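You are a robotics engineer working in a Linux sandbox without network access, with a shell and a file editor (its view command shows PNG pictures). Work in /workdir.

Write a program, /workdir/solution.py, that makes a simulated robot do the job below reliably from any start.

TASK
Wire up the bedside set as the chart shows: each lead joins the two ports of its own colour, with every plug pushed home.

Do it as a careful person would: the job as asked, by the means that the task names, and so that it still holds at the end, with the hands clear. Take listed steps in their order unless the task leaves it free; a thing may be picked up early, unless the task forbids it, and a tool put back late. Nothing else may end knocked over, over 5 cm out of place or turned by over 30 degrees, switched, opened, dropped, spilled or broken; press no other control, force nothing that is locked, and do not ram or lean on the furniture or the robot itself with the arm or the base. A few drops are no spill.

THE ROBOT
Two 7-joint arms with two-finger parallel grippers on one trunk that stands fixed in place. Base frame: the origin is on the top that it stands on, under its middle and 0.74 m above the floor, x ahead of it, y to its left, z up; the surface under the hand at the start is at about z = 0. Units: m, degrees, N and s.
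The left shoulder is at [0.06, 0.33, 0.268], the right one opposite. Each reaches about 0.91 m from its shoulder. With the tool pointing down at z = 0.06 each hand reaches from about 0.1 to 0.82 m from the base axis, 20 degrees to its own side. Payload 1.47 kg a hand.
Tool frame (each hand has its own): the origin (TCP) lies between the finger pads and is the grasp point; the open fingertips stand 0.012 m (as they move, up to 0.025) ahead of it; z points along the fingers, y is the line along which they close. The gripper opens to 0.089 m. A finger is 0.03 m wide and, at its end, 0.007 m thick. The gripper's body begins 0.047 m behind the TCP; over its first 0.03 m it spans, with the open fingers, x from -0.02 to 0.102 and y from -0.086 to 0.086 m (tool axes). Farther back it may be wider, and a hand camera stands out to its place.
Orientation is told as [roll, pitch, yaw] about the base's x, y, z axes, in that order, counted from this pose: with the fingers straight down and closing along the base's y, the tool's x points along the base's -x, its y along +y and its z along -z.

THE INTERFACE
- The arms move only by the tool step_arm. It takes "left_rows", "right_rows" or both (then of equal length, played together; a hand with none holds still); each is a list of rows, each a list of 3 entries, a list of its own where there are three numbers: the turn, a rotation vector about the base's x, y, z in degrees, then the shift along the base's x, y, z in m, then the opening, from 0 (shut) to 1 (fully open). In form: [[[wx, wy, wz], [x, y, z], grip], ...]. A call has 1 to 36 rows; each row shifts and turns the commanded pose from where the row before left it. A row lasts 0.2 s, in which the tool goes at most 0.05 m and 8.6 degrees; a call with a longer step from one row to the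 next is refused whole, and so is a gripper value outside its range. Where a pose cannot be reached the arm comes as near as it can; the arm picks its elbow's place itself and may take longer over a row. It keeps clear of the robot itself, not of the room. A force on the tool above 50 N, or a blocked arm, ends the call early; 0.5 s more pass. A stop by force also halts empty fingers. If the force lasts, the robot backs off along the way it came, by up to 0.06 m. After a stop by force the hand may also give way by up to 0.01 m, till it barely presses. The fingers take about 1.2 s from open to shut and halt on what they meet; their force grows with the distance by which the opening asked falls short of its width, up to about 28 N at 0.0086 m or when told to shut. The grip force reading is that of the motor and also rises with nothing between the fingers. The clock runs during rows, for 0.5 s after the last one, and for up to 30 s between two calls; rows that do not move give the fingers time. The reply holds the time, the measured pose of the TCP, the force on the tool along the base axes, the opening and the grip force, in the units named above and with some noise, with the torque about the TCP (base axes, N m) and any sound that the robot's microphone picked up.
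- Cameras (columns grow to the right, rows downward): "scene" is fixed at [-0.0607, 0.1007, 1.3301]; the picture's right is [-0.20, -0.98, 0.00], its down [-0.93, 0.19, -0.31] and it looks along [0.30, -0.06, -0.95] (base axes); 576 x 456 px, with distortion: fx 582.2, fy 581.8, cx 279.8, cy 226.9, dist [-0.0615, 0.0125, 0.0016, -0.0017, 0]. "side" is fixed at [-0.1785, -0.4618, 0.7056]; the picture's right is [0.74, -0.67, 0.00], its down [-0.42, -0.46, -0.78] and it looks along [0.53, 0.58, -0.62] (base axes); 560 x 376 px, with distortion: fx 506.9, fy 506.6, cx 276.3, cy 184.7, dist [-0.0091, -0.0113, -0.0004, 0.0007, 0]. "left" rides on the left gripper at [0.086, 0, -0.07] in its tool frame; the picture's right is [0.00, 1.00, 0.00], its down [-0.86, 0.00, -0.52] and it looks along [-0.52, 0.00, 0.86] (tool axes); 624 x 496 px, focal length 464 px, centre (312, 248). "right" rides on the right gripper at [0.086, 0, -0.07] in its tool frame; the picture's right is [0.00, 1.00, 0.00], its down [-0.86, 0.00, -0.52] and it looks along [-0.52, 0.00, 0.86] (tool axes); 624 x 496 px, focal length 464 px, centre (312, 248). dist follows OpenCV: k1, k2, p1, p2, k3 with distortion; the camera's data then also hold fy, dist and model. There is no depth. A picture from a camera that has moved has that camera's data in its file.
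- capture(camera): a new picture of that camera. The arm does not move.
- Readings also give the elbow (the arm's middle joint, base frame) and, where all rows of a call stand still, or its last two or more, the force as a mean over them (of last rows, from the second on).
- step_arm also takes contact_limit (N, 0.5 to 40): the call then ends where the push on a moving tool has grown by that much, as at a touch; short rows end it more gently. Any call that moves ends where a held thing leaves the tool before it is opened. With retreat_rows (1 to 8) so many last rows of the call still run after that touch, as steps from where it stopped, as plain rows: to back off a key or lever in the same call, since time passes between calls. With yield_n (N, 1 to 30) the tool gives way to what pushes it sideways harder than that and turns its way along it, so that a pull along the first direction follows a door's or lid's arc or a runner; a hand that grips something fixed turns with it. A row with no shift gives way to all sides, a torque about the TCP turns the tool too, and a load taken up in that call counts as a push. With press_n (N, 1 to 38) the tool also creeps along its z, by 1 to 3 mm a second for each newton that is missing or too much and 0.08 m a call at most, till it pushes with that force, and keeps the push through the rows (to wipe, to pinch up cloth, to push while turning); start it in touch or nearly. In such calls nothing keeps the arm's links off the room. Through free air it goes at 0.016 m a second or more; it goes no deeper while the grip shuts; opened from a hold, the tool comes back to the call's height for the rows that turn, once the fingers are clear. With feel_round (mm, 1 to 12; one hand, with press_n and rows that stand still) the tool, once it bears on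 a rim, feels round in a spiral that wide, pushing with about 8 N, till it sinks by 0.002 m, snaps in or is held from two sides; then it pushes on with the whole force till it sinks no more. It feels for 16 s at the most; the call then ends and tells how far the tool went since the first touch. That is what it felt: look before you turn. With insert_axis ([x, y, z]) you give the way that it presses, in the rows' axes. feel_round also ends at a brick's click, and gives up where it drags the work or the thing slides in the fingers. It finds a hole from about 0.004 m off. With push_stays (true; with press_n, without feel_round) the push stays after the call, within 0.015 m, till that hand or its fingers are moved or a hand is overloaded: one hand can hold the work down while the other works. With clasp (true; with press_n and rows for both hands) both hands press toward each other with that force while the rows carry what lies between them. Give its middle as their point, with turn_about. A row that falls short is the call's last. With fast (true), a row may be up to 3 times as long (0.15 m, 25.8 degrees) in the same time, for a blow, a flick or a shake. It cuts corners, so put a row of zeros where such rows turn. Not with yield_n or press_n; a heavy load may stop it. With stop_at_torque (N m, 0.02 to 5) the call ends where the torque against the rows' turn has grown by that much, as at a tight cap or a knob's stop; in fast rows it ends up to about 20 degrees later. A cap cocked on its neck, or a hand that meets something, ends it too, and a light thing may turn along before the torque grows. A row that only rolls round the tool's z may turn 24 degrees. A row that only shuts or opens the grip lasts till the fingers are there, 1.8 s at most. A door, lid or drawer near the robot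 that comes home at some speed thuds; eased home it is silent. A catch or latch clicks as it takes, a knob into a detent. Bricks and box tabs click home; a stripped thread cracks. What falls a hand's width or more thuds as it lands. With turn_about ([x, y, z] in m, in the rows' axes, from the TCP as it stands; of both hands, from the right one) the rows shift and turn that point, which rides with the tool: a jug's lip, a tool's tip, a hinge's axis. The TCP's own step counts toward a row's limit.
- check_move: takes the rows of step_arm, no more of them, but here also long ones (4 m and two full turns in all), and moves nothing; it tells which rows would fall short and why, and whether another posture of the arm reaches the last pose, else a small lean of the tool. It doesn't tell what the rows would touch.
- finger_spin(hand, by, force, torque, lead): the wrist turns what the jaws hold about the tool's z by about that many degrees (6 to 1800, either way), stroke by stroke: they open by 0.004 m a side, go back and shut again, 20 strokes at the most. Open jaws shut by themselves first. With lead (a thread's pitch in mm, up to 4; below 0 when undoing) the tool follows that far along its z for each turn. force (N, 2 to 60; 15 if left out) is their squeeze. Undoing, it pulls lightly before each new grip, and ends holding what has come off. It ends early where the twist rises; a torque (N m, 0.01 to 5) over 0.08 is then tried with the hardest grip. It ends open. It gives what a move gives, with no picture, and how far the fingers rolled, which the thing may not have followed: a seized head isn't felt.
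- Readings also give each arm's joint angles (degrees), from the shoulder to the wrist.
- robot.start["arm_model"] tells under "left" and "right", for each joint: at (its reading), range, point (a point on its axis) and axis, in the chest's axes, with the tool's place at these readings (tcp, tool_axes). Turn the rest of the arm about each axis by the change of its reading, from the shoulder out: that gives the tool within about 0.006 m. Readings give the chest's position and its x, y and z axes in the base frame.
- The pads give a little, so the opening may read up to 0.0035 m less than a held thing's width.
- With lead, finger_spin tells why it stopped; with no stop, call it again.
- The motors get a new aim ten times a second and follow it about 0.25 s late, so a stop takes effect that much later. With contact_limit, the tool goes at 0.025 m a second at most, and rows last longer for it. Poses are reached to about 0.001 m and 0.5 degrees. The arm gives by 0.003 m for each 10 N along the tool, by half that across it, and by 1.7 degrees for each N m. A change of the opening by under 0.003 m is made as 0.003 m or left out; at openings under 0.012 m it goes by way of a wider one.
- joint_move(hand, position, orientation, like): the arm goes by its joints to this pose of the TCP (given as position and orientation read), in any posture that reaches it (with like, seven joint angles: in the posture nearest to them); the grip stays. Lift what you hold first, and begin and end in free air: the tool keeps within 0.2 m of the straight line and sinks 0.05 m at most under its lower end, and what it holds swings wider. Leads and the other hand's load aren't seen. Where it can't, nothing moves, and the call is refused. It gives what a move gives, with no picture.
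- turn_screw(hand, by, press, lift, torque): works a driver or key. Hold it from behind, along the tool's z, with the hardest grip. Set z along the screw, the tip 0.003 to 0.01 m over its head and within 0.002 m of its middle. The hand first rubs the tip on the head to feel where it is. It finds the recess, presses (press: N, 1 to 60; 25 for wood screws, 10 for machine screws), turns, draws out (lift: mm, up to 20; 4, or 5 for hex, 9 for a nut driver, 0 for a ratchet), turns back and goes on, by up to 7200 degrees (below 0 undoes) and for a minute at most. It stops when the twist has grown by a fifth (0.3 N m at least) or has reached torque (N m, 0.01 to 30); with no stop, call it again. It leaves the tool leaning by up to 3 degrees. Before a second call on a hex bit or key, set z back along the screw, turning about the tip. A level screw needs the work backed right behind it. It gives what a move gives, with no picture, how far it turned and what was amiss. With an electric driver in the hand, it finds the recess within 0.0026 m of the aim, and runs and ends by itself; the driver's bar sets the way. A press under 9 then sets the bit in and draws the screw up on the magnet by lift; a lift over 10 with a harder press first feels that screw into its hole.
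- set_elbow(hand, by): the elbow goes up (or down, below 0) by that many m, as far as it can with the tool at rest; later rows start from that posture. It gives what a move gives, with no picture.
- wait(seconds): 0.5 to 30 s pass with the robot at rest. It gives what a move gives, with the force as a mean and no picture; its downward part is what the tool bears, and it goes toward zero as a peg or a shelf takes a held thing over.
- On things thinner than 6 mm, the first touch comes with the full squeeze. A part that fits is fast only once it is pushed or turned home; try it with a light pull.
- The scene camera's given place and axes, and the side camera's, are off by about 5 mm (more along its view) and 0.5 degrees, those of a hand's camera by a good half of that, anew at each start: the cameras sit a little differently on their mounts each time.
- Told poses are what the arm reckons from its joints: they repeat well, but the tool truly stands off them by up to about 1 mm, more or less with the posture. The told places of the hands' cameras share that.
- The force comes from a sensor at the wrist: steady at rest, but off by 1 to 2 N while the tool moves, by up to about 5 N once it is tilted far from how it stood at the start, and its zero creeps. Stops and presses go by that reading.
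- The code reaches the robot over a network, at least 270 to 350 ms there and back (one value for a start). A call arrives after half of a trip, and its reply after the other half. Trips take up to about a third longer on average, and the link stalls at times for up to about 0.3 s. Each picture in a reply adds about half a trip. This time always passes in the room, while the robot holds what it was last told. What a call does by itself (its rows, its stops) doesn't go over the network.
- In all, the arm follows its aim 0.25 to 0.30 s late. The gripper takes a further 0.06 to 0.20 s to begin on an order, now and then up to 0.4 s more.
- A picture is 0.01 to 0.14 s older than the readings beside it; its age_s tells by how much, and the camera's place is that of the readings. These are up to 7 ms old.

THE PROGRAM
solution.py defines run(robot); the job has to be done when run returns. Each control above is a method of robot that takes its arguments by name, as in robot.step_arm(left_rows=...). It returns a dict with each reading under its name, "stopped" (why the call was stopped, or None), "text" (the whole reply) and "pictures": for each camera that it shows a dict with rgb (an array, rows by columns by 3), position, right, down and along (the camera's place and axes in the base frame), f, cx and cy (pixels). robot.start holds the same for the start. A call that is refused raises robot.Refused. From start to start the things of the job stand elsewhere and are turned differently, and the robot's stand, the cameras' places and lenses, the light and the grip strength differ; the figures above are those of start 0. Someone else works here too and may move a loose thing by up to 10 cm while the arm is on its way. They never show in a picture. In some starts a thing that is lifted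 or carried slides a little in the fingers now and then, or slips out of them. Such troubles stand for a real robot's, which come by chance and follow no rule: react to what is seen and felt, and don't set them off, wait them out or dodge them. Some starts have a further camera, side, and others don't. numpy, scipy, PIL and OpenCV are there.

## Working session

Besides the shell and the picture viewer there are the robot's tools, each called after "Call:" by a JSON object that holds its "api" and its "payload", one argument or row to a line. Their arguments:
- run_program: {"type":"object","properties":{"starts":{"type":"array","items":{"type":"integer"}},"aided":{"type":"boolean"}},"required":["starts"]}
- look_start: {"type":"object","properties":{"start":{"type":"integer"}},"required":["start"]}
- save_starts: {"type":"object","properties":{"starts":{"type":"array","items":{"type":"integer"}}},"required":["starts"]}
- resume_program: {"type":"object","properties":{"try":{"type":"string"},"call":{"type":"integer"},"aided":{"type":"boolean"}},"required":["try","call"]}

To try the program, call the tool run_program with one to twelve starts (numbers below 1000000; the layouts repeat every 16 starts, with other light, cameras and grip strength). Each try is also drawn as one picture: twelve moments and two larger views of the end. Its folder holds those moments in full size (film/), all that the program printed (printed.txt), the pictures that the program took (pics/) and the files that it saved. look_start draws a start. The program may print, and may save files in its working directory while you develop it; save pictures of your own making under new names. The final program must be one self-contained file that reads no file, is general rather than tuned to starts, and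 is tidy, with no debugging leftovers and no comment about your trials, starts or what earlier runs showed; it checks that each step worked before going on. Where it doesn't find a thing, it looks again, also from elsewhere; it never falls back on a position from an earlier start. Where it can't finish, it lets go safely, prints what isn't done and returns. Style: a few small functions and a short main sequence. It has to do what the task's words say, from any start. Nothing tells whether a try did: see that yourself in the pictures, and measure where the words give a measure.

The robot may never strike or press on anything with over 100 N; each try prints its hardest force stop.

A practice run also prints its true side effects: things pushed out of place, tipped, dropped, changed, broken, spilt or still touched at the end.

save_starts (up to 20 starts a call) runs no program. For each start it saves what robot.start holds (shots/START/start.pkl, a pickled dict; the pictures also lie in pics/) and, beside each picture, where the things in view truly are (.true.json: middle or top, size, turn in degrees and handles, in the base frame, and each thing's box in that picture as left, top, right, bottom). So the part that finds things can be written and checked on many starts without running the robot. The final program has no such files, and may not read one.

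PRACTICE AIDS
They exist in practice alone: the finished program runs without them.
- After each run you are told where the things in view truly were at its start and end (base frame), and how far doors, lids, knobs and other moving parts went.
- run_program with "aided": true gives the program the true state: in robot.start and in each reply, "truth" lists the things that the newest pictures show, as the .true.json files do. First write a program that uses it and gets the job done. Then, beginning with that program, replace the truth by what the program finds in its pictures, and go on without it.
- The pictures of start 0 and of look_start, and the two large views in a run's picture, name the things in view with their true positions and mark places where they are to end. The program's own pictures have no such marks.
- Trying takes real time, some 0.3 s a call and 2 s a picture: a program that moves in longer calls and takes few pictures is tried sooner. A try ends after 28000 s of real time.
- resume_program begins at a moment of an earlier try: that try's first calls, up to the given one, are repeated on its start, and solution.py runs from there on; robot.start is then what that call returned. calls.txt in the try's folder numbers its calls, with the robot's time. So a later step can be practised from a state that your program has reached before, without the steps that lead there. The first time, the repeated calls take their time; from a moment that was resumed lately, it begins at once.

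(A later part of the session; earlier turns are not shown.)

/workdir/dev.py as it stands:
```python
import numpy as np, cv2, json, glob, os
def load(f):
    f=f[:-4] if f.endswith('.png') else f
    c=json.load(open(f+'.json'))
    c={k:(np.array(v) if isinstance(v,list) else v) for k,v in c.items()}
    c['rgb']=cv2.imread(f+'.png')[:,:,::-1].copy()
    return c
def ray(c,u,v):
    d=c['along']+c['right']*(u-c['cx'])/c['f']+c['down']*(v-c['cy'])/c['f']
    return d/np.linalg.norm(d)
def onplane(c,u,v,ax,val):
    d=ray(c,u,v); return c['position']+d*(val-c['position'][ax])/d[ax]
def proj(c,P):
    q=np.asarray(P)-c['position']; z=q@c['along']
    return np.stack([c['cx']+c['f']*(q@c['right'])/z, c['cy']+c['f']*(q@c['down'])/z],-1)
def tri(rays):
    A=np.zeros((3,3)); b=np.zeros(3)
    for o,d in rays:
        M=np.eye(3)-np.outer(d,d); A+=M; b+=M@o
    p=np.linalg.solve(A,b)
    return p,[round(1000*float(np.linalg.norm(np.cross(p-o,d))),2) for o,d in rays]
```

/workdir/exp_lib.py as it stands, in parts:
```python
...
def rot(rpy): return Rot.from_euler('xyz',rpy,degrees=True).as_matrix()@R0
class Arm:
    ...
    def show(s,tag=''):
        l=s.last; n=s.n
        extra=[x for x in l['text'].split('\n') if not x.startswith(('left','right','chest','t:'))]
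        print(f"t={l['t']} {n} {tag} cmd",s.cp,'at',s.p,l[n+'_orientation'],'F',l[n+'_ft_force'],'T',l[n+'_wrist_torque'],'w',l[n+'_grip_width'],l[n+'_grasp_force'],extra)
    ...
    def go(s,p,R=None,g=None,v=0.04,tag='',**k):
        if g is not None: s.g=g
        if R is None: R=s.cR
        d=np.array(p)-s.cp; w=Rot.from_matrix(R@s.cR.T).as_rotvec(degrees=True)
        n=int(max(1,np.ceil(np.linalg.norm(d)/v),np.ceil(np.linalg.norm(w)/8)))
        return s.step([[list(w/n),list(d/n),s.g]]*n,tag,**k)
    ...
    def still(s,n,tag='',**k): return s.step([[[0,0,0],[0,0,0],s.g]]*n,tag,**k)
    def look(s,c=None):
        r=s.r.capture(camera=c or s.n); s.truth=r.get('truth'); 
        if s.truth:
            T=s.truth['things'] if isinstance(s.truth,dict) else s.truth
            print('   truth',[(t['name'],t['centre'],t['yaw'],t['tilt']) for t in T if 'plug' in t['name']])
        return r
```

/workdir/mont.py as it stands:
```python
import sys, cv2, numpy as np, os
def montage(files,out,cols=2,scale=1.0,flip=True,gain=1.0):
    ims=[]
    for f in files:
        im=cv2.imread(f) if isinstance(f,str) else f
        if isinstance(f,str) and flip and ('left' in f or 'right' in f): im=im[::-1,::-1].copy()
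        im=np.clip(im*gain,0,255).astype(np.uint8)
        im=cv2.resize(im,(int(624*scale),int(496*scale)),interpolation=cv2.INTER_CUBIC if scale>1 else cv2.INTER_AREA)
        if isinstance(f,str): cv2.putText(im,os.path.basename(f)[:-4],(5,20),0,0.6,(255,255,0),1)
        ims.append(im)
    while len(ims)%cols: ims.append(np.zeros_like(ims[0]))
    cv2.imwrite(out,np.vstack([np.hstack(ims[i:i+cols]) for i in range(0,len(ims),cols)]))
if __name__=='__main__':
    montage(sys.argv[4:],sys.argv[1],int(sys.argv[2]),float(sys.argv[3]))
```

View /workdir/v/a.png

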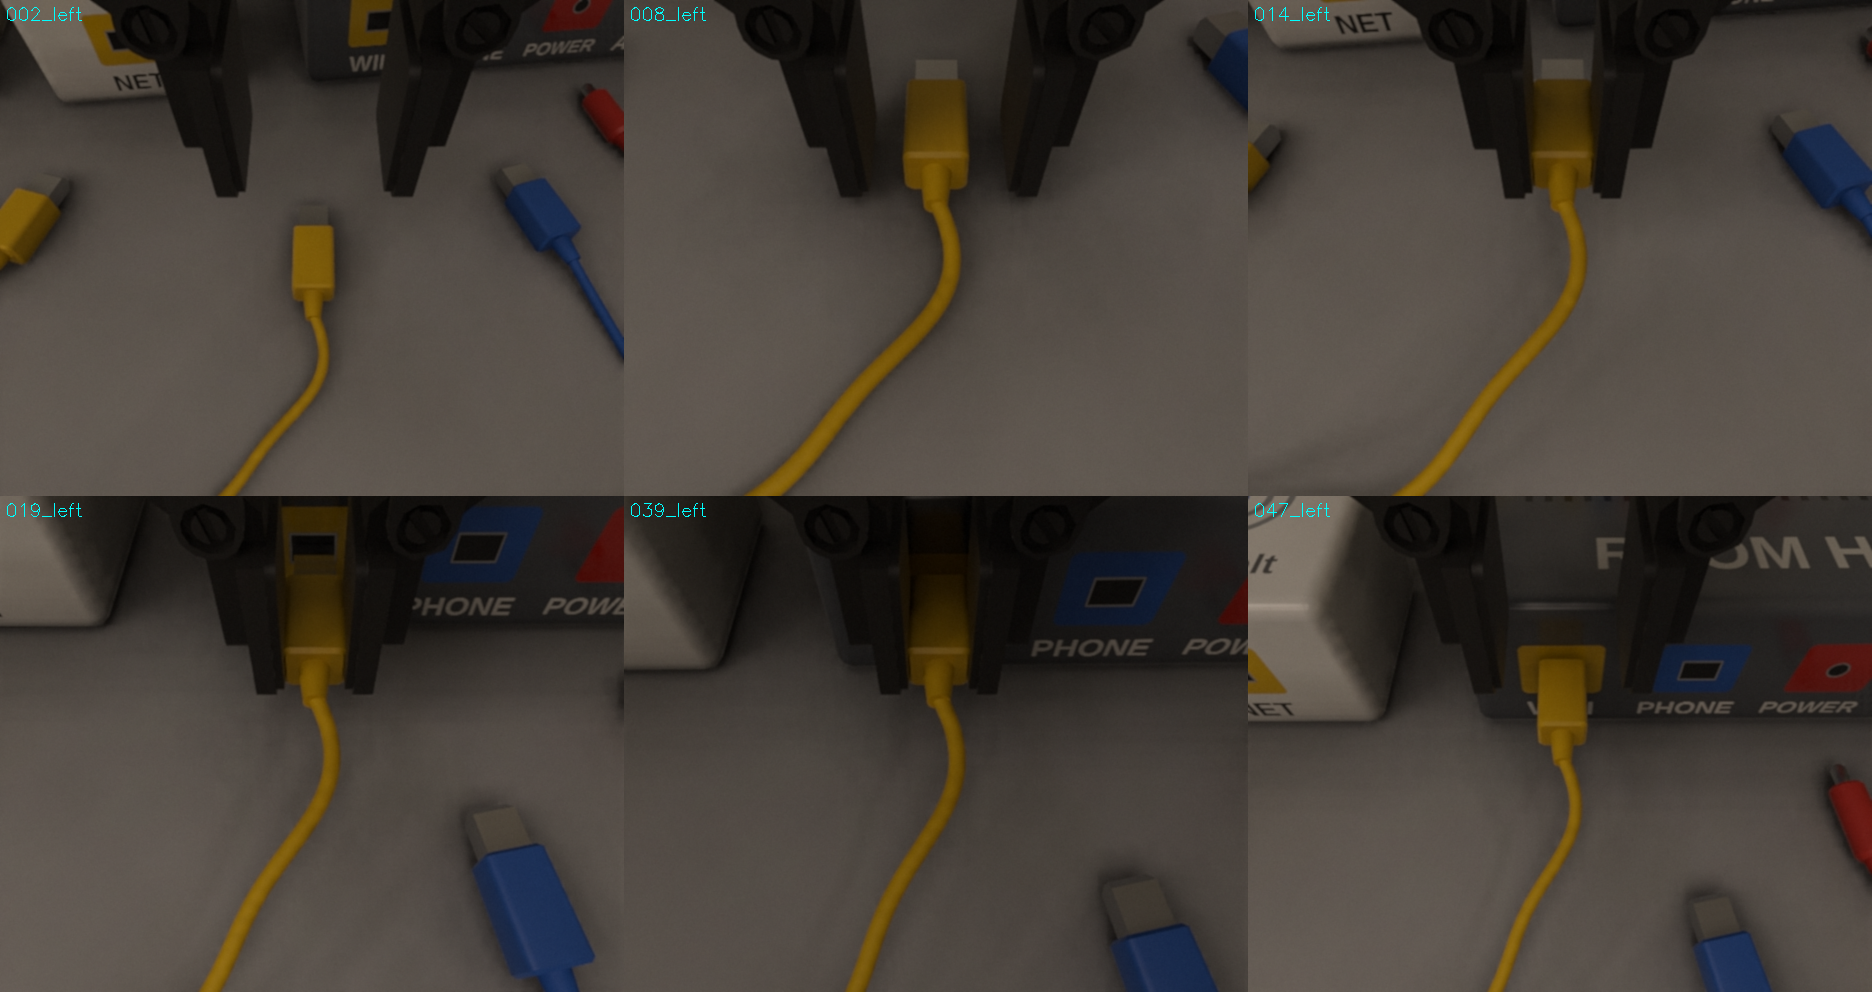

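View /workdir/v/b.png

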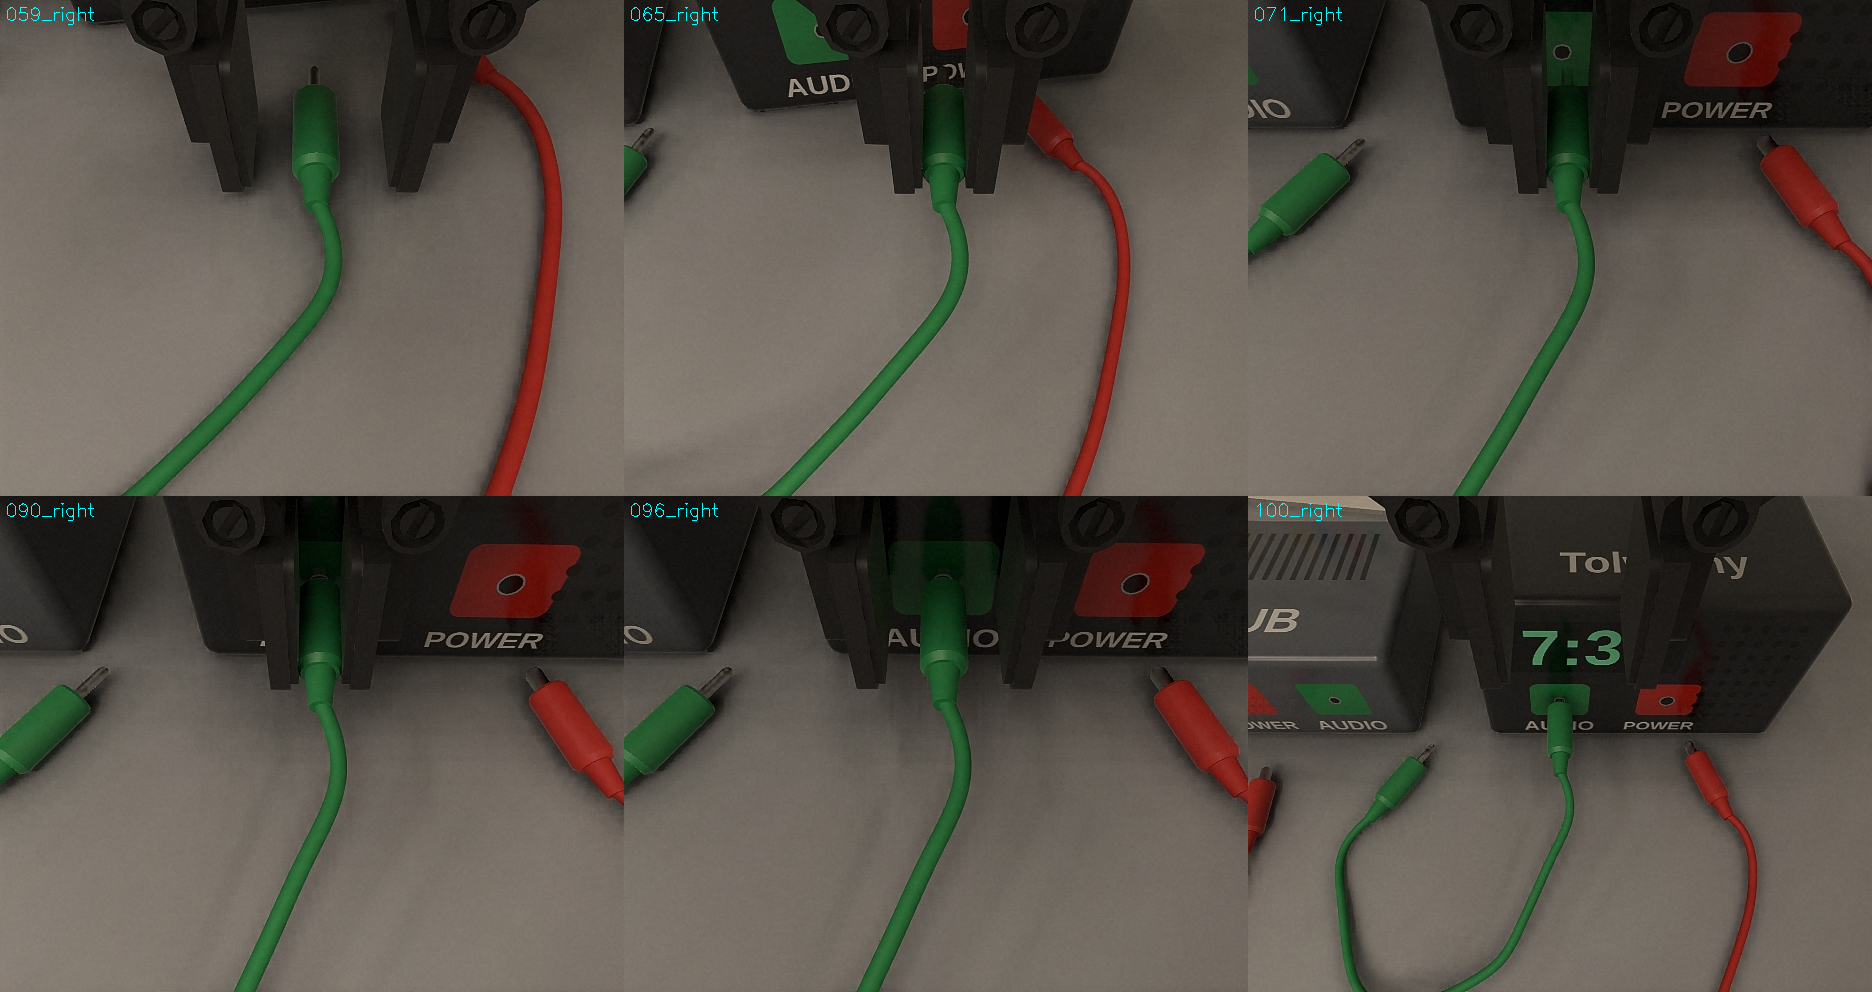

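```bash
cd /workdir; sed -n 52,62p runs/003_start0/calls.txt; cat exp_lib.py > solution.py; cat >> solution.py <<'EOF'
def run(robot):
    A=Arm(robot,'right'); A.g=0
    for dy,dz in ((0,0),(0.002,0.002),(-0.003,0)):
        A.go([0.394,-0.2245+dy,0.057+dz],rot([0,0,0])); 
        A.go(A.cp+[0.01,0,0],v=0.002,contact_limit=3,tag='touch')
        r=A.still(10,'feel',press_n=28,feel_round=4,insert_axis=[1,0,0]); A.look()
        A.still(3,'after')
        for i in range(5):
            A.go(A.cp-[0.005,0,0],tag='pull')
        A.look()
EOF
```

```text
52 57.0 s step_arm
53 57.4 s capture
54 58.6 s step_arm
55 59.0 s capture
56 60.6 s step_arm
57 60.9 s capture
58 62.2 s step_arm
59 63.7 s step_arm
60 64.0 s capture
61 64.5 s capture
62 65.7 s step_arm
```

Call:
{"api": "resume_program", "payload": {
  "try": "003_start0",
  "call": 59,
  "aided": true
}}

```text
start 0: the program ran to its end; ended at 110 s after 33 calls; force stops 0; side effects: green lead b is still touched; picture: runs/004_start0/film.png
truly, at the start (base frame, m): blue lead middle [0.189, 0.124, 0.002]; blue plug middle [0.268, 0.302, 0.007], turned -93.0 degrees; blue plug middle [0.33, -0.012, 0.007], turned -79.0 degrees; yellow lead middle [0.264, 0.165, 0.003]; yellow plug middle [0.351, 0.206, 0.007], turned -113.0 degrees; yellow plug middle [0.318, 0.086, 0.007], turned -97.0 degrees; green lead middle [0.309, -0.179, 0.003]; green plug middle [0.397, -0.143, 0.006], turned -115.0 degrees; green plug middle [0.363, -0.257, 0.006], turned -99.0 degrees; red lead middle [0.286, -0.194, 0.002]; red plug middle [0.381, -0.069, 0.006], turned -86.0 degrees; red plug middle [0.399, -0.304, 0.006], turned -72.0 degrees; cordless handset middle [0.503, 0.362, 0.078], turned -90.0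 degrees; wiring chart middle [0.699, 0.023, 0.15], turned -99.0 degrees
truly, at the end (base frame, m): blue lead middle [0.189, 0.124, 0.002]; blue plug middle [0.268, 0.302, 0.007], turned -93.0 degrees; blue plug middle [0.33, -0.012, 0.007], turned -79.0 degrees; yellow lead middle [0.32, 0.105, 0.014]; yellow plug middle [0.355, 0.204, 0.007], turned -69.0 degrees; yellow plug middle [0.416, 0.04, 0.036], turned -90.0 degrees; green lead middle [0.322, -0.167, 0.017]; green plug middle [0.398, -0.141, 0.006], turned -122.0 degrees; green plug middle [0.391, -0.225, 0.037], turned -90.0 degrees; red lead middle [0.286, -0.194, 0.002]; red plug middle [0.381, -0.069, 0.006], turned -86.0 degrees; red plug middle [0.399, -0.304, 0.006], turned -72.0 degrees; cordless handset middle [0.503, 0.362, 0.078], turned -90.0 degrees; wiring chart middle [0.699, 0.023, 0.15], turned -99.0 degrees
2] [0.1, -0.2, 0.1] F [0.0, 0.1, -0.2] T [0.0, 0.02, 0.01] w 0.0124 28.3 []
t=96.2 right touch cmd [ 0.3971 -0.2271  0.0568] at [ 0.3971 -0.2271  0.0568] [0.0, -0.2, 0.0] F [-1.0, -0.1, -0.6] T [0.0, 0.0, -0.01] w 0.0124 28.3 ["stopped in row 5 (right hand): the force on the tool changed by as much as was asked; the commanded pose now lies on the row's line, as far along as the tool got"]
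t=101.7 right feel cmd [ 0.4118 -0.2248  0.0579] at [ 0.4118 -0.2248  0.0579] [0.5, 1.5, 0.2] F [-1.5, 0.1, -0.3] T [0.05, 0.01, 0.0] w 0.0124 27.7 ['the right tool went since the first touch: [0.0144, 0.003, 0.0019]', 'heard: snap', 'stopped in row 10 (right hand): it sank and bears again, or is held from two sides; the commanded pose is now the measured one']
   truth [('blue plug', [0.268, 0.302, 0.007], -93.0, 90), ('blue plug', [0.33, -0.012, 0.007], -79.0, 90), ('yellow plug', [0.355, 0.204, 0.007], -69.0, 90), ('yellow plug', [0.416, 0.04, 0.036], -90.0, 90), ('green plug', [0.398, -0.141, 0.006], -122.0, 90), ('green plug', [0.416, -0.225, 0.037], -90.0, 88), ('red plug', [0.381, -0.069, 0.006], -86.0, 90), ('red plug', [0.399, -0.304, 0.006], -72.0, 90)]
t=103.7 right after cmd [ 0.4118 -0.2248  0.0579] at [ 0.4118 -0.2247  0.0578] [0.5, 1.5, 0.1] F [-0.8, -0.3, 0.1] T [0.04, -0.03, 0.0] w 0.0124 27.7 []
t=104.7 right pull cmd [ 0.4068 -0.2248  0.0579] at [ 0.4102 -0.2246  0.0578] [0.7, 1.1, 0.1] F [9.2, 1.5, -6.8] T [0.02, -0.02, 0.03] w 0.0124 27.9 []
t=105.8 right pull cmd [ 0.4018 -0.2248  0.0579] at [ 0.4028 -0.2246  0.0583] [0.6, 1.3, 0.1] F [2.9, 1.3, -1.8] T [0.01, -0.01, 0.04] w 0.0124 28.7 []
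t=106.9 right pull cmd [ 0.3968 -0.2248  0.0579] at [ 0.3968 -0.2247  0.058 ] [0.5, 1.5, 0.1] F [0.1, -0.2, -0.4] T [0.02, 0.04, 0.0] w 0.0124 27.6 ['heard: pop']
t=108.0 right pull cmd [ 0.3918 -0.2248  0.0579] at [ 0.3917 -0.2245  0.0578] [0.5, 1.5, 0.1] F [0.1, 0.1, -0.5] T [-0.02, 0.05, 0.0] w 0.0124 27.7 []
t=109.1 right pull cmd [ 0.3868 -0.2248  0.0579] at [ 0.3865 -0.2246  0.0581] [0.5, 1.5, 0.1] F [-0.3, 0.1, -0.3] T [-0.01, -0.03, 0.0] w 0.0124 27.9 []
   truth [('blue plug', [0.268, 0.302, 0.007], -93.0, 90), ('blue plug', [0.33, -0.012, 0.007], -79.0, 90), ('yellow plug', [0.355, 0.204, 0.007], -69.0, 90), ('yellow plug', [0.416, 0.04, 0.036], -90.0, 90), ('green plug', [0.398, -0.141, 0.006], -122.0, 90), ('green plug', [0.391, -0.225, 0.037], -90.0, 88), ('red plug', [0.381, -0.069, 0.006], -86.0, 90), ('red plug', [0.399, -0.304, 0.006], -72.0, 90)]
```

```bash
cd /workdir; cat > pr.py <<'EOF'
import sys
prev=None
for l in open(sys.argv[1]):
    if l.startswith('   truth'):
        T=eval(l.split('truth')[1]); d=[t for t in T if prev and t not in prev]; prev=T
        if d: print('      truth',d)
    else: print(l.rstrip()[:400].replace("; the commanded pose now lies on the row's line, as far along as the tool got",'').replace('; the commanded pose is now the measured one',''))
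EOF
python3 pr.py runs/004_start0/printed.txt | head -30
```

```text
t=64.8 right  cmd [ 0.394  -0.2245  0.057 ] at [ 0.3943 -0.2257  0.0569] [0.2, -0.4, 0.2] F [-0.2, -0.4, -0.2] T [0.04, -0.01, -0.01] w 0.0124 27.9 []
t=66.6 right touch cmd [ 0.3992 -0.2245  0.0571] at [ 0.3992 -0.2245  0.0571] [0.2, -0.5, 0.3] F [0.0, 0.4, 0.4] T [-0.01, 0.0, 0.01] w 0.0124 28.1 ["stopped in row 5 (right hand): the force on the tool changed by as much as was asked"]
t=70.4 right feel cmd [ 0.4117 -0.2243  0.0577] at [ 0.4117 -0.2243  0.0577] [-0.2, 1.6, 0.0] F [-0.5, 0.1, 0.2] T [0.03, -0.05, 0.01] w 0.0124 27.5 ['the right tool went since the first touch: [0.0105, 0.0001, 0.001]', 'heard: snap', 'stopped in row 10 (right hand): it sank and bears again, or is held from two sides']
t=72.5 right after cmd [ 0.4117 -0.2243  0.0577] at [ 0.4117 -0.2243  0.0577] [-0.1, 1.6, 0.0] F [-0.2, -0.1, -0.2] T [0.0, -0.05, 0.0] w 0.0124 27.8 []
t=73.6 right pull cmd [ 0.4067 -0.2243  0.0577] at [ 0.41   -0.2242  0.0579] [0.0, 1.3, 0.0] F [8.7, 1.3, -6.5] T [0.05, -0.07, 0.03] w 0.0124 27.5 []
t=74.7 right pull cmd [ 0.4017 -0.2243  0.0577] at [ 0.4013 -0.2242  0.0579] [-0.1, 1.6, 0.1] F [-0.9, -0.1, 1.6] T [0.04, -0.06, 0.0] w 0.0124 27.5 ['heard: pop']
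t=75.8 right pull cmd [ 0.3967 -0.2243  0.0577] at [ 0.3969 -0.2245  0.0579] [-0.1, 1.6, 0.0] F [-0.1, -0.1, -0.3] T [0.01, -0.01, 0.0] w 0.0124 27.8 []
t=76.8 right pull cmd [ 0.3917 -0.2243  0.0577] at [ 0.3916 -0.2246  0.0571] [-0.1, 1.7, 0.0] F [-0.1, -0.2, -0.4] T [0.02, 0.01, 0.0] w 0.0124 28.3 []
t=77.9 right pull cmd [ 0.3867 -0.2243  0.0577] at [ 0.3868 -0.2245  0.0581] [-0.1, 1.7, 0.0] F [-0.1, -0.2, -0.3] T [0.01, -0.01, -0.01] w 0.0124 28.1 []
      truth [('green plug', [0.397, -0.141, 0.006], -121.0, 90), ('green plug', [0.391, -0.225, 0.037], -90.0, 89)]
t=79.5 right  cmd [ 0.394  -0.2225  0.059 ] at [ 0.3937 -0.2222  0.0593] [0.2, -0.2, 0.1] F [-0.1, 0.0, -0.3] T [0.0, 0.0, 0.0] w 0.0124 27.7 []
t=81.3 right touch cmd [ 0.3975 -0.2226  0.0583] at [ 0.3975 -0.2226  0.0583] [0.1, 0.3, 0.0] F [-0.4, -0.1, -0.5] T [0.0, 0.02, 0.01] w 0.0124 27.9 ["stopped in row 5 (right hand): the force on the tool changed by as much as was asked"]
t=85.3 right feel cmd [ 0.4117 -0.224   0.058 ] at [ 0.4117 -0.224   0.058 ] [-0.6, 1.6, 0.0] F [-1.4, 0.0, 0.4] T [0.03, -0.01, -0.02] w 0.0124 28.0 ['the right tool went since the first touch: [0.0102, -0.0001, 0.0004]', 'heard: snap', 'stopped in row 10 (right hand): it sank and bears again, or is held from two sides']
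      truth [('green plug', [0.398, -0.141, 0.006], -122.0, 90), ('green plug', [0.416, -0.225, 0.037], -90.0, 88)]
t=87.3 right after cmd [ 0.4117 -0.224   0.058 ] at [ 0.4117 -0.224   0.058 ] [-0.6, 1.5, 0.0] F [-0.5, -0.3, 0.4] T [0.01, -0.04, 0.0] w 0.0124 27.3 []
t=88.5 right pull cmd [ 0.4067 -0.224   0.058 ] at [ 0.41  -0.224  0.058] [-0.4, 1.2, 0.0] F [9.0, 1.8, -7.1] T [0.03, -0.07, 0.04] w 0.0124 27.7 []
t=89.6 right pull cmd [ 0.4017 -0.224   0.058 ] at [ 0.4026 -0.2243  0.058 ] [-0.5, 1.4, 0.1] F [2.9, 1.0, -1.6] T [0.08, -0.03, 0.04] w 0.0124 27.9 []
t=90.7 right pull cmd [ 0.3967 -0.224   0.058 ] at [ 0.397  -0.2243  0.058 ] [-0.6, 1.6, 0.1] F [-0.1, -0.2, -0.3] T [0.02, 0.0, 0.0] w 0.0124 28.2 ['heard: pop']
t=91.8 right pull cmd [ 0.3917 -0.224   0.058 ] at [ 0.3914 -0.2244  0.058 ] [-0.6, 1.6, 0.0] F [0.0, 0.0, -0.4] T [0.0, 0.01, 0.0] w 0.0124 27.8 []
t=92.8 right pull cmd [ 0.3867 -0.224   0.058 ] at [ 0.3867 -0.2243  0.0584] [-0.6, 1.6, 0.1] F [-0.4, 0.0, -0.3] T [0.0, -0.05, -0.01] w 0.0124 27.7 []
      truth [('green plug', [0.391, -0.225, 0.037], -90.0, 88)]
t=94.5 right  cmd [ 0.394  -0.2275  0.057 ] at [ 0.3933 -0.2267  0.0572] [0.1, -0.2, 0.1] F [0.0, 0.1, -0.2] T [0.0, 0.02, 0.01] w 0.0124 28.3 []
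t=96.2 right touch cmd [ 0.3971 -0.2271  0.0568] at [ 0.3971 -0.2271  0.0568] [0.0, -0.2, 0.0] F [-1.0, -0.1, -0.6] T [0.0, 0.0, -0.01] w 0.0124 28.3 ["stopped in row 5 (right hand): the force on the tool changed by as much as was asked"]
t=101.7 right feel cmd [ 0.4118 -0.2248  0.0579] at [ 0.4118 -0.2248  0.0579] [0.5, 1.5, 0.2] F [-1.5, 0.1, -0.3] T [0.05, 0.01, 0.0] w 0.0124 27.7 ['the right tool went since the first touch: [0.0144, 0.003, 0.0019]', 'heard: snap', 'stopped in row 10 (right hand): it sank and bears again, or is held from two sides']
      truth [('green plug', [0.416, -0.225, 0.037], -90.0, 88)]
t=103.7 right after cmd [ 0.4118 -0.2248  0.0579] at [ 0.4118 -0.2247  0.0578] [0.5, 1.5, 0.1] F [-0.8, -0.3, 0.1] T [0.04, -0.03, 0.0] w 0.0124 27.7 []
t=104.7 right pull cmd [ 0.4068 -0.2248  0.0579] at [ 0.4102 -0.2246  0.0578] [0.7, 1.1, 0.1] F [9.2, 1.5, -6.8] T [0.02, -0.02, 0.03] w 0.0124 27.9 []
t=105.8 right pull cmd [ 0.4018 -0.2248  0.0579] at [ 0.4028 -0.2246  0.0583] [0.6, 1.3, 0.1] F [2.9, 1.3, -1.8] T [0.01, -0.01, 0.04] w 0.0124 28.7 []
t=106.9 right pull cmd [ 0.3968 -0.2248  0.0579] at [ 0.3968 -0.2247  0.058 ] [0.5, 1.5, 0.1] F [0.1, -0.2, -0.4] T [0.02, 0.04, 0.0] w 0.0124 27.6 ['heard: pop']
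t=108.0 right pull cmd [ 0.3918 -0.2248  0.0579] at [ 0.3917 -0.2245  0.0578] [0.5, 1.5, 0.1] F [0.1, 0.1, -0.5] T [-0.02, 0.05, 0.0] w 0.0124 27.7 []
```

```bash
cd /workdir; cat > t3.py <<'EOF'
from dev import *
def projd(c,P):
    q=np.asarray(P)-c['position']; z=q@c['along']; x=(q@c['right'])/z; y=(q@c['down'])/z
    k1,k2,p1,p2,_=c['dist']; r2=x*x+y*y; g=1+k1*r2+k2*r2*r2
    return np.stack([c['cx']+c['f']*(x*g+2*p1*x*y+p2*(r2+2*x*x)), c['cy']+c['fy']*(y*g+p1*(r2+2*y*y)+2*p2*x*y)],-1)
c=load('shots/0/pics/000_scene')
xs=np.arange(0.95,-0.15,-0.0015); ys=np.arange(0.8,-0.85,-0.0015)
Y,X=np.meshgrid(ys,xs); uv=projd(c,np.stack([X,Y,0*X],-1)).astype(np.float32)
im=cv2.remap(c['rgb'][:,:,::-1],uv[...,0],uv[...,1],cv2.INTER_CUBIC)
for y in np.arange(-0.8,0.81,0.1):
    u=int((0.8-y)/0.0015); cv2.line(im,(u,0),(u,2000),(0,255,255),1); cv2.putText(im,'%.1f'%y,(u,12),0,0.4,(0,0,255))
for x in np.arange(-0.1,0.95,0.1):
    v=int((0.95-x)/0.0015); cv2.line(im,(0,v),(2000,v),(0,255,255),1); cv2.putText(im,'%.1f'%x,(0,v),0,0.4,(0,0,255))
cv2.imwrite('v/a.png',im)
c=load('runs/003_start0/pics/100_right'); print('clock top',onplane(c,623-(1560-1248),495-(601-496),0,0.429), 'hub top',onplane(c,623-(1300-1248),495-(657-496),0,0.429))
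c=load('runs/002_start0/pics/017_left'); print('wifi top',onplane(c,623-296,495-180,0,0.429), 'phone top',onplane(c,623-100,495-178,0,0.429))
EOF
python3 t3.py
cat exp_lib.py > solution.py; cat >> solution.py <<'EOF'
def run(robot):
    L=Arm(robot,'left'); R=Arm(robot,'right')
    for A,sg in ((L,1),(R,-1)):
        A.last=robot.set_elbow(hand=A.n,by=0.15); A.show('elbow'); print(A.last[A.n+'_joint angles'],A.last[A.n+'_elbow'])
    for A,B,sg in ((L,R,1),(R,L,-1)):
        B.go([0.36,-0.40*sg,0.22],rot([0,0,0])); print(B.last[B.n+'_joint angles'],B.last[B.n+'_elbow'])
        A.go([0.32,0.18*sg,0.30],rot([0,25,0]),1); print(A.last[A.n+'_joint angles'],A.last[A.n+'_elbow']); A.look()
        A.go([0.32,0.1*sg,0.10],rot([0,0,0])); print(A.last[A.n+'_joint angles'],A.last[A.n+'_elbow']); A.look()
        for yaw in (0,):
          for x in (0.16,0.2,0.24,0.28,0.41):
            line=''
            for y in (0.46,0.38,0.3,0.22,0.14,0.0,-0.1,-0.2,-0.3,-0.38):
                d=np.array([x,y*sg,0.026])-A.cp; w=Rot.from_matrix(rot([0,0,yaw])@A.cR.T).as_rotvec(degrees=True)
                c=robot.check_move(**{A.n+'_rows':[[list(w),list(d),0.4]]})
                t=c['text']; line+=' ok  ' if 'every row' in t else (' alt ' if 'another posture' in t else ' --  ')
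            print(A.n,yaw,x,line)
        print(c)
EOF
```

```text
clock top [ 0.429      -0.22682247  0.10073507] hub top [ 0.429      -0.10947217  0.06810038]
wifi top [0.429      0.15955766 0.06835631] phone top [0.429      0.26789061 0.06982452]
```

View /workdir/v/a.png

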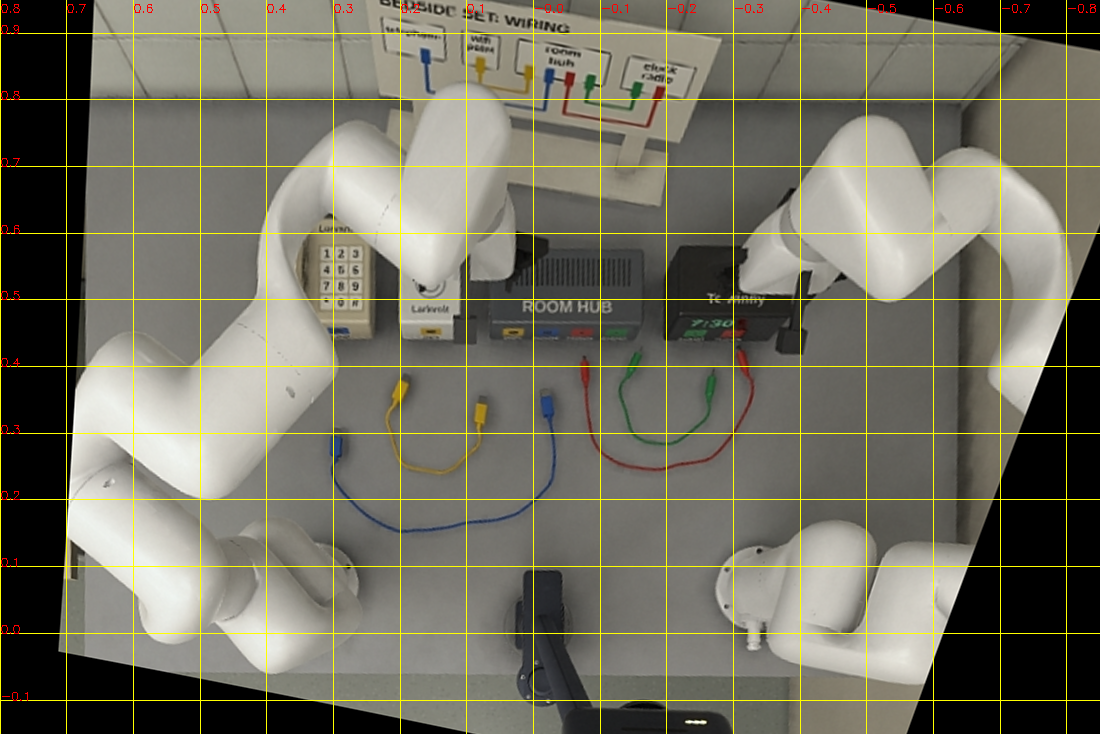

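Call:
{"api": "run_program", "payload": {
  "starts": [2]
}}

```text
start 2: the program ran to its end; ended at 57 s after 112 calls; force stops 0; side effects: none; picture: runs/005_start2/film.png
truly, at the start (base frame, m): blue lead middle [0.261, 0.136, 0.002]; blue plug middle [0.374, 0.294, 0.007], turned -104.0 degrees; blue plug middle [0.372, -0.026, 0.007], turned -90.0 degrees; yellow lead middle [0.268, 0.137, 0.003]; yellow plug middle [0.357, 0.172, 0.007], turned -117.0 degrees; yellow plug middle [0.318, 0.055, 0.007], turned -101.0 degrees; green lead middle [0.305, -0.207, 0.003]; green plug middle [0.346, -0.122, 0.006], turned -73.0 degrees; green plug middle [0.397, -0.23, 0.006], turned -57.0 degrees; red lead middle [0.353, -0.277, 0.003]; red plug middle [0.463, -0.163, 0.006], turned -93.0 degrees; red plug middle [0.452, -0.399, 0.006], turned -79.0 degrees; wiring chart middle [0.664, -0.01, 0.15], turned -102.0 degrees; cordless handset middle [0.503, 0.362, 0.078], turned -90.0 degrees
truly, at the end (base frame, m): blue lead middle [0.261, 0.136, 0.002]; blue plug middle [0.374, 0.294, 0.007], turned -104.0 degrees; blue plug middle [0.372, -0.026, 0.007], turned -90.0 degrees; yellow lead middle [0.268, 0.137, 0.003]; yellow plug middle [0.357, 0.172, 0.007], turned -117.0 degrees; yellow plug middle [0.318, 0.055, 0.007], turned -101.0 degrees; green lead middle [0.305, -0.207, 0.003]; green plug middle [0.346, -0.122, 0.006], turned -73.0 degrees; green plug middle [0.397, -0.23, 0.006], turned -57.0 degrees; red lead middle [0.353, -0.277, 0.003]; red plug middle [0.463, -0.163, 0.006], turned -93.0 degrees; red plug middle [0.452, -0.399, 0.006], turned -79.0 degrees; cordless handset middle [0.503, 0.362, 0.078],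 turned -90.0 degrees; wiring chart middle [0.664, -0.01, 0.15], turned -102.0 degrees
] w 0.0888 0.0 []
[32.1, -41.6, -38.4, 146.3, -25.8, 70.4, -169.4] [-0.0609, -0.444, 0.515]
t=6.8 left  cmd [0.32 0.18 0.3 ] at [0.3196 0.18   0.3007] [-0.3, 25.1, -0.1] F [0.0, 0.0, 0.3] T [0.0, -0.01, 0.01] w 0.0888 0.1 []
[60.0, -18.9, -32.7, 120.1, 2.8, 97.7, -149.5] [0.0579, 0.3899, 0.56]
t=9.4 left  cmd [0.32 0.1  0.1 ] at [0.3191 0.1002 0.1001] [0.2, 0.2, -0.3] F [-0.1, 0.1, 0.2] T [-0.03, -0.01, 0.0] w 0.0888 0.1 []
[61.5, -11.5, -20.5, 152.0, -6.4, 39.3, -133.9] [0.0709, 0.348, 0.5652]
left 0 0.16  alt  --   --   alt  ok   ok   ok   ok   --   --  
left 0 0.2  alt  --   --   ok   ok   ok   ok   ok   --   --  
left 0 0.24  ok   ok   ok   ok   ok   ok   ok   ok   ok   --  
left 0 0.28  ok   ok   ok   ok   ok   ok   ok   ok   ok   --  
left 0 0.41  ok   ok   ok   ok   ok   ok   ok   ok   ok   --  
{'stopped': None, 'text': 'left hand would fall short: row 1 (row 1: the arm would meet the other arm; short by 0.1 m and 0.0 degrees; no clear posture reaches the last pose from here)', 'left hand would fall short': 'row 1 (row 1: the arm would meet the other arm; short by 0.1 m and 0.0 degrees; no clear posture reaches the last pose from here)', 'pictures': {}}
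t=31.8 left  cmd [0.36 0.4  0.22] at [0.3598 0.3985 0.22  ] [0.1, 0.0, -0.3] F [0.0, 0.0, 0.0] T [-0.02, 0.01, 0.01] w 0.0888 0.0 []
[36.1, -43.7, -41.0, 146.0, -28.6, 72.1, -166.8] [-0.0599, 0.4601, 0.507]
t=34.6 right  cmd [ 0.32 -0.18  0.3 ] at [ 0.32   -0.1796  0.2993] [0.0, 25.0, 0.2] F [0.3, -0.2, 0.2] T [0.04, 0.03, 0.0] w 0.0888 0.1 []
[49.4, -16.9, -23.7, 120.1, 4.7, 97.7, -152.4] [0.0499, -0.3741, 0.5621]
t=37.4 right  cmd [ 0.32 -0.1   0.1 ] at [ 0.3192 -0.1006  0.0993] [-0.1, 0.2, 0.2] F [0.3, 0.3, 0.3] T [-0.03, 0.04, 0.01] w 0.0888 0.0 []
[52.2, -10.9, -11.0, 152.1, -3.3, 38.9, -136.3] [0.0649, -0.3399, 0.5649]
right 0 0.16  alt  --   --   alt  ok   ok   ok   ok   --   --  
right 0 0.2  alt  --   --   ok   ok   ok   ok   ok   --   --  
right 0 0.24  ok   ok   ok   ok   ok   ok   ok   ok   ok   --  
right 0 0.28  ok   ok   ok   ok   ok   ok   ok   ok   ok   --  
right 0 0.41  ok   ok   ok   ok   ok   ok   ok   ok   ok   --  
{'stopped': None, 'text': 'right hand would fall short: row 1 (row 1: the arm would meet the other arm; short by 0.1 m and 0.0 degrees; no clear posture reaches the last pose from here)', 'right hand would fall short': 'row 1 (row 1: the arm would meet the other arm; short by 0.1 m and 0.0 degrees; no clear posture reaches the last pose from here)', 'pictures': {}}
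```

```bash
cd /workdir; head -8 runs/005_start2/printed.txt; P=runs/005_start2/pics; ls $P/*.png; python3 mont.py v/a.png 2 1.1 $(ls $P/*.png | grep -v 000_)
```

```text
t=1.0 left elbow cmd [0.3699 0.1282 0.3236] at [0.3699 0.1281 0.3235] [-0.1, -0.1, 0.0] F [0.0, 0.0, 0.0] T [0.0, 0.01, 0.0] w 0.0888 0.1 []
[61.1, -23.5, -22.8, 122.2, -9.0, 79.6, -138.3] [0.043, 0.4029, 0.556]
t=2.9 right elbow cmd [ 0.4169 -0.2006  0.3122] at [ 0.417  -0.2008  0.312 ] [0.0, 0.0, 0.0] F [0.0, 0.0, 0.1] T [-0.01, 0.0, 0.01] w 0.0888 0.1 []
[38.9, -20.2, -16.0, 122.5, -5.6, 77.0, -154.9] [0.0269, -0.3752, 0.5601]
t=5.1 right  cmd [ 0.36 -0.4   0.22] at [ 0.3602 -0.3997  0.2193] [0.1, -0.1, 0.0] F [-0.1, 0.1, -0.1] T [-0.02, -0.02, 0.01] w 0.0888 0.0 []
[32.1, -41.6, -38.4, 146.3, -25.8, 70.4, -169.4] [-0.0609, -0.444, 0.515]
t=6.8 left  cmd [0.32 0.18 0.3 ] at [0.3196 0.18   0.3007] [-0.3, 25.1, -0.1] F [0.0, 0.0, 0.3] T [0.0, -0.01, 0.01] w 0.0888 0.1 []
[60.0, -18.9, -32.7, 120.1, 2.8, 97.7, -149.5] [0.0579, 0.3899, 0.56]
runs/005_start2/pics/000_left.png
runs/005_start2/pics/000_right.png
runs/005_start2/pics/000_scene.png
runs/005_start2/pics/000_side.png
runs/005_start2/pics/006_left.png
runs/005_start2/pics/008_left.png
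runs/005_start2/pics/066_right.png
runs/005_start2/pics/069_right.png
```

View /workdir/v/a.png

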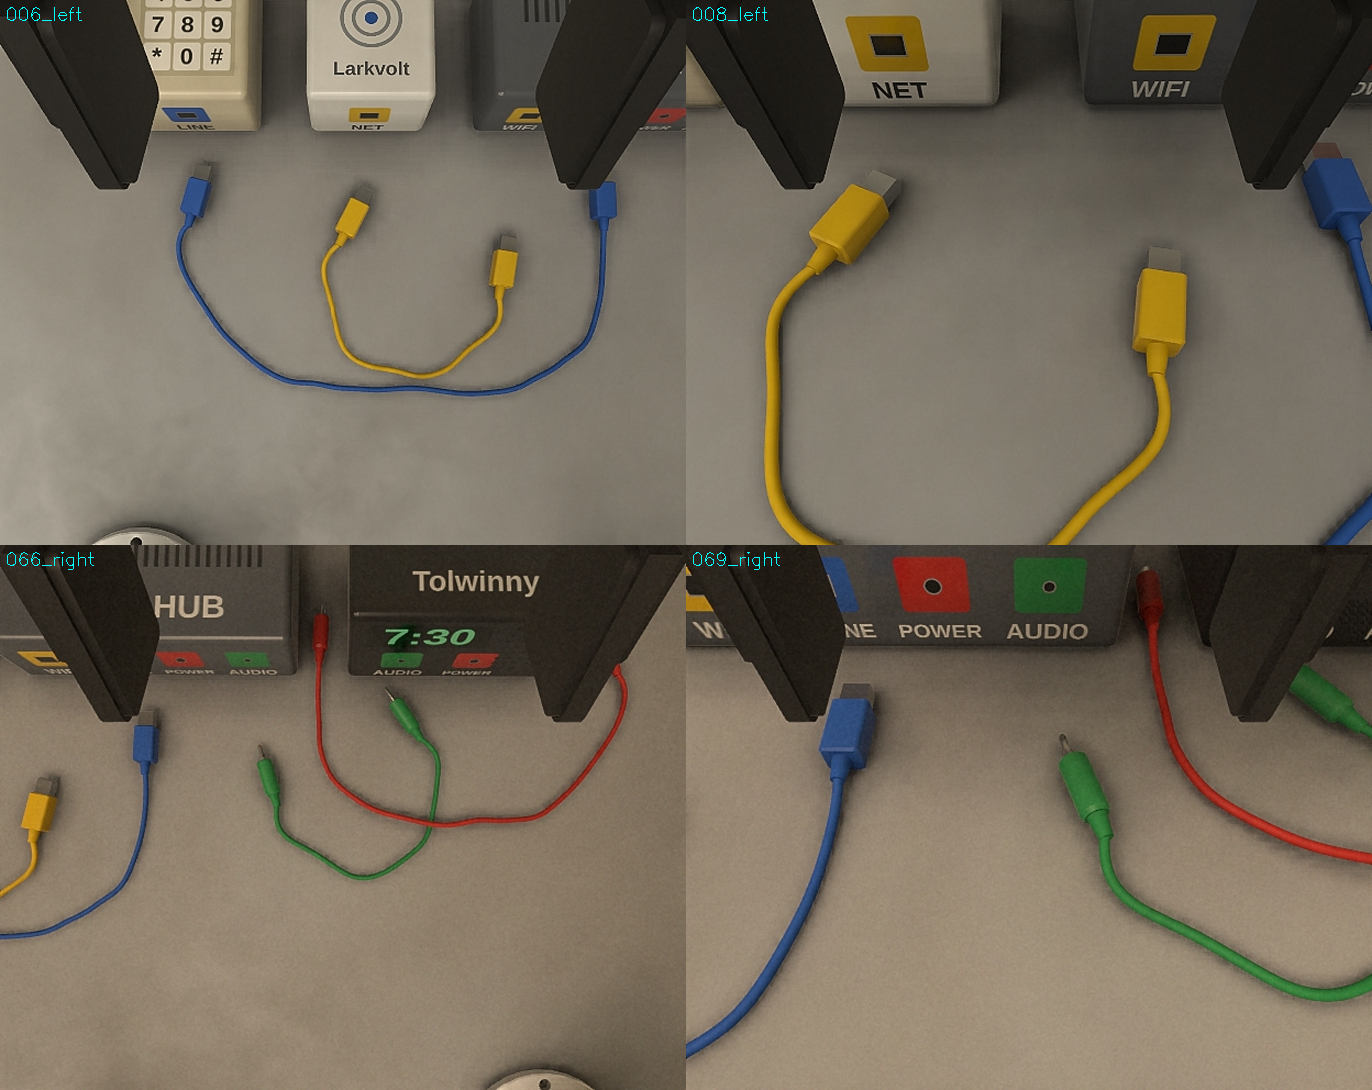

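```bash
cd /workdir; sed -i "s#shots/0/pics/000_scene#shots/11/pics/000_scene#" t3.py; python3 t3.py >/dev/null
cat exp_lib.py > solution.py; cat >> solution.py <<'EOF'
def run(robot):
    L=Arm(robot,'left'); R=Arm(robot,'right')
    for A,B,sg in ((L,R,1),):
        B.go([0.36,-0.30*sg,0.25],rot([0,0,0])); print(B.last[B.n+'_joint angles'],B.last[B.n+'_elbow'])
        for x,y in ((0.38,0.40),(0.37,0.31),(0.3,0.3),(0.25,0.3),(0.34,0.22),(0.28,0.14)):
            A.go([0.32,0.1*sg,0.10],rot([0,0,0]))
            A.go([x,y*sg,0.10],rot([0,0,0]))
            for yaw in (0,-20,-40,-60):
                Rr=rot([0,0,yaw*sg])
                d=np.array([x,y*sg,0.035])-A.cp; w=Rot.from_matrix(Rr@A.cR.T).as_rotvec(degrees=True)
                c=robot.check_move(**{A.n+'_rows':[[list(w),list(d),0.4]]})
                print('###',x,y,yaw,c['text'])
                if 'every row' in c['text']:
                    A.go([x,y*sg,0.04],Rr,0.3); print('###   ',A.last[A.n+'_joint angles'],A.last[A.n+'_elbow'],A.p-A.cp,A.last[A.n+'_orientation'])
                    if yaw==-40: A.look('scene')
                    A.go([x,y*sg,0.10],Rr)
EOF
```

```text
(no output)
```

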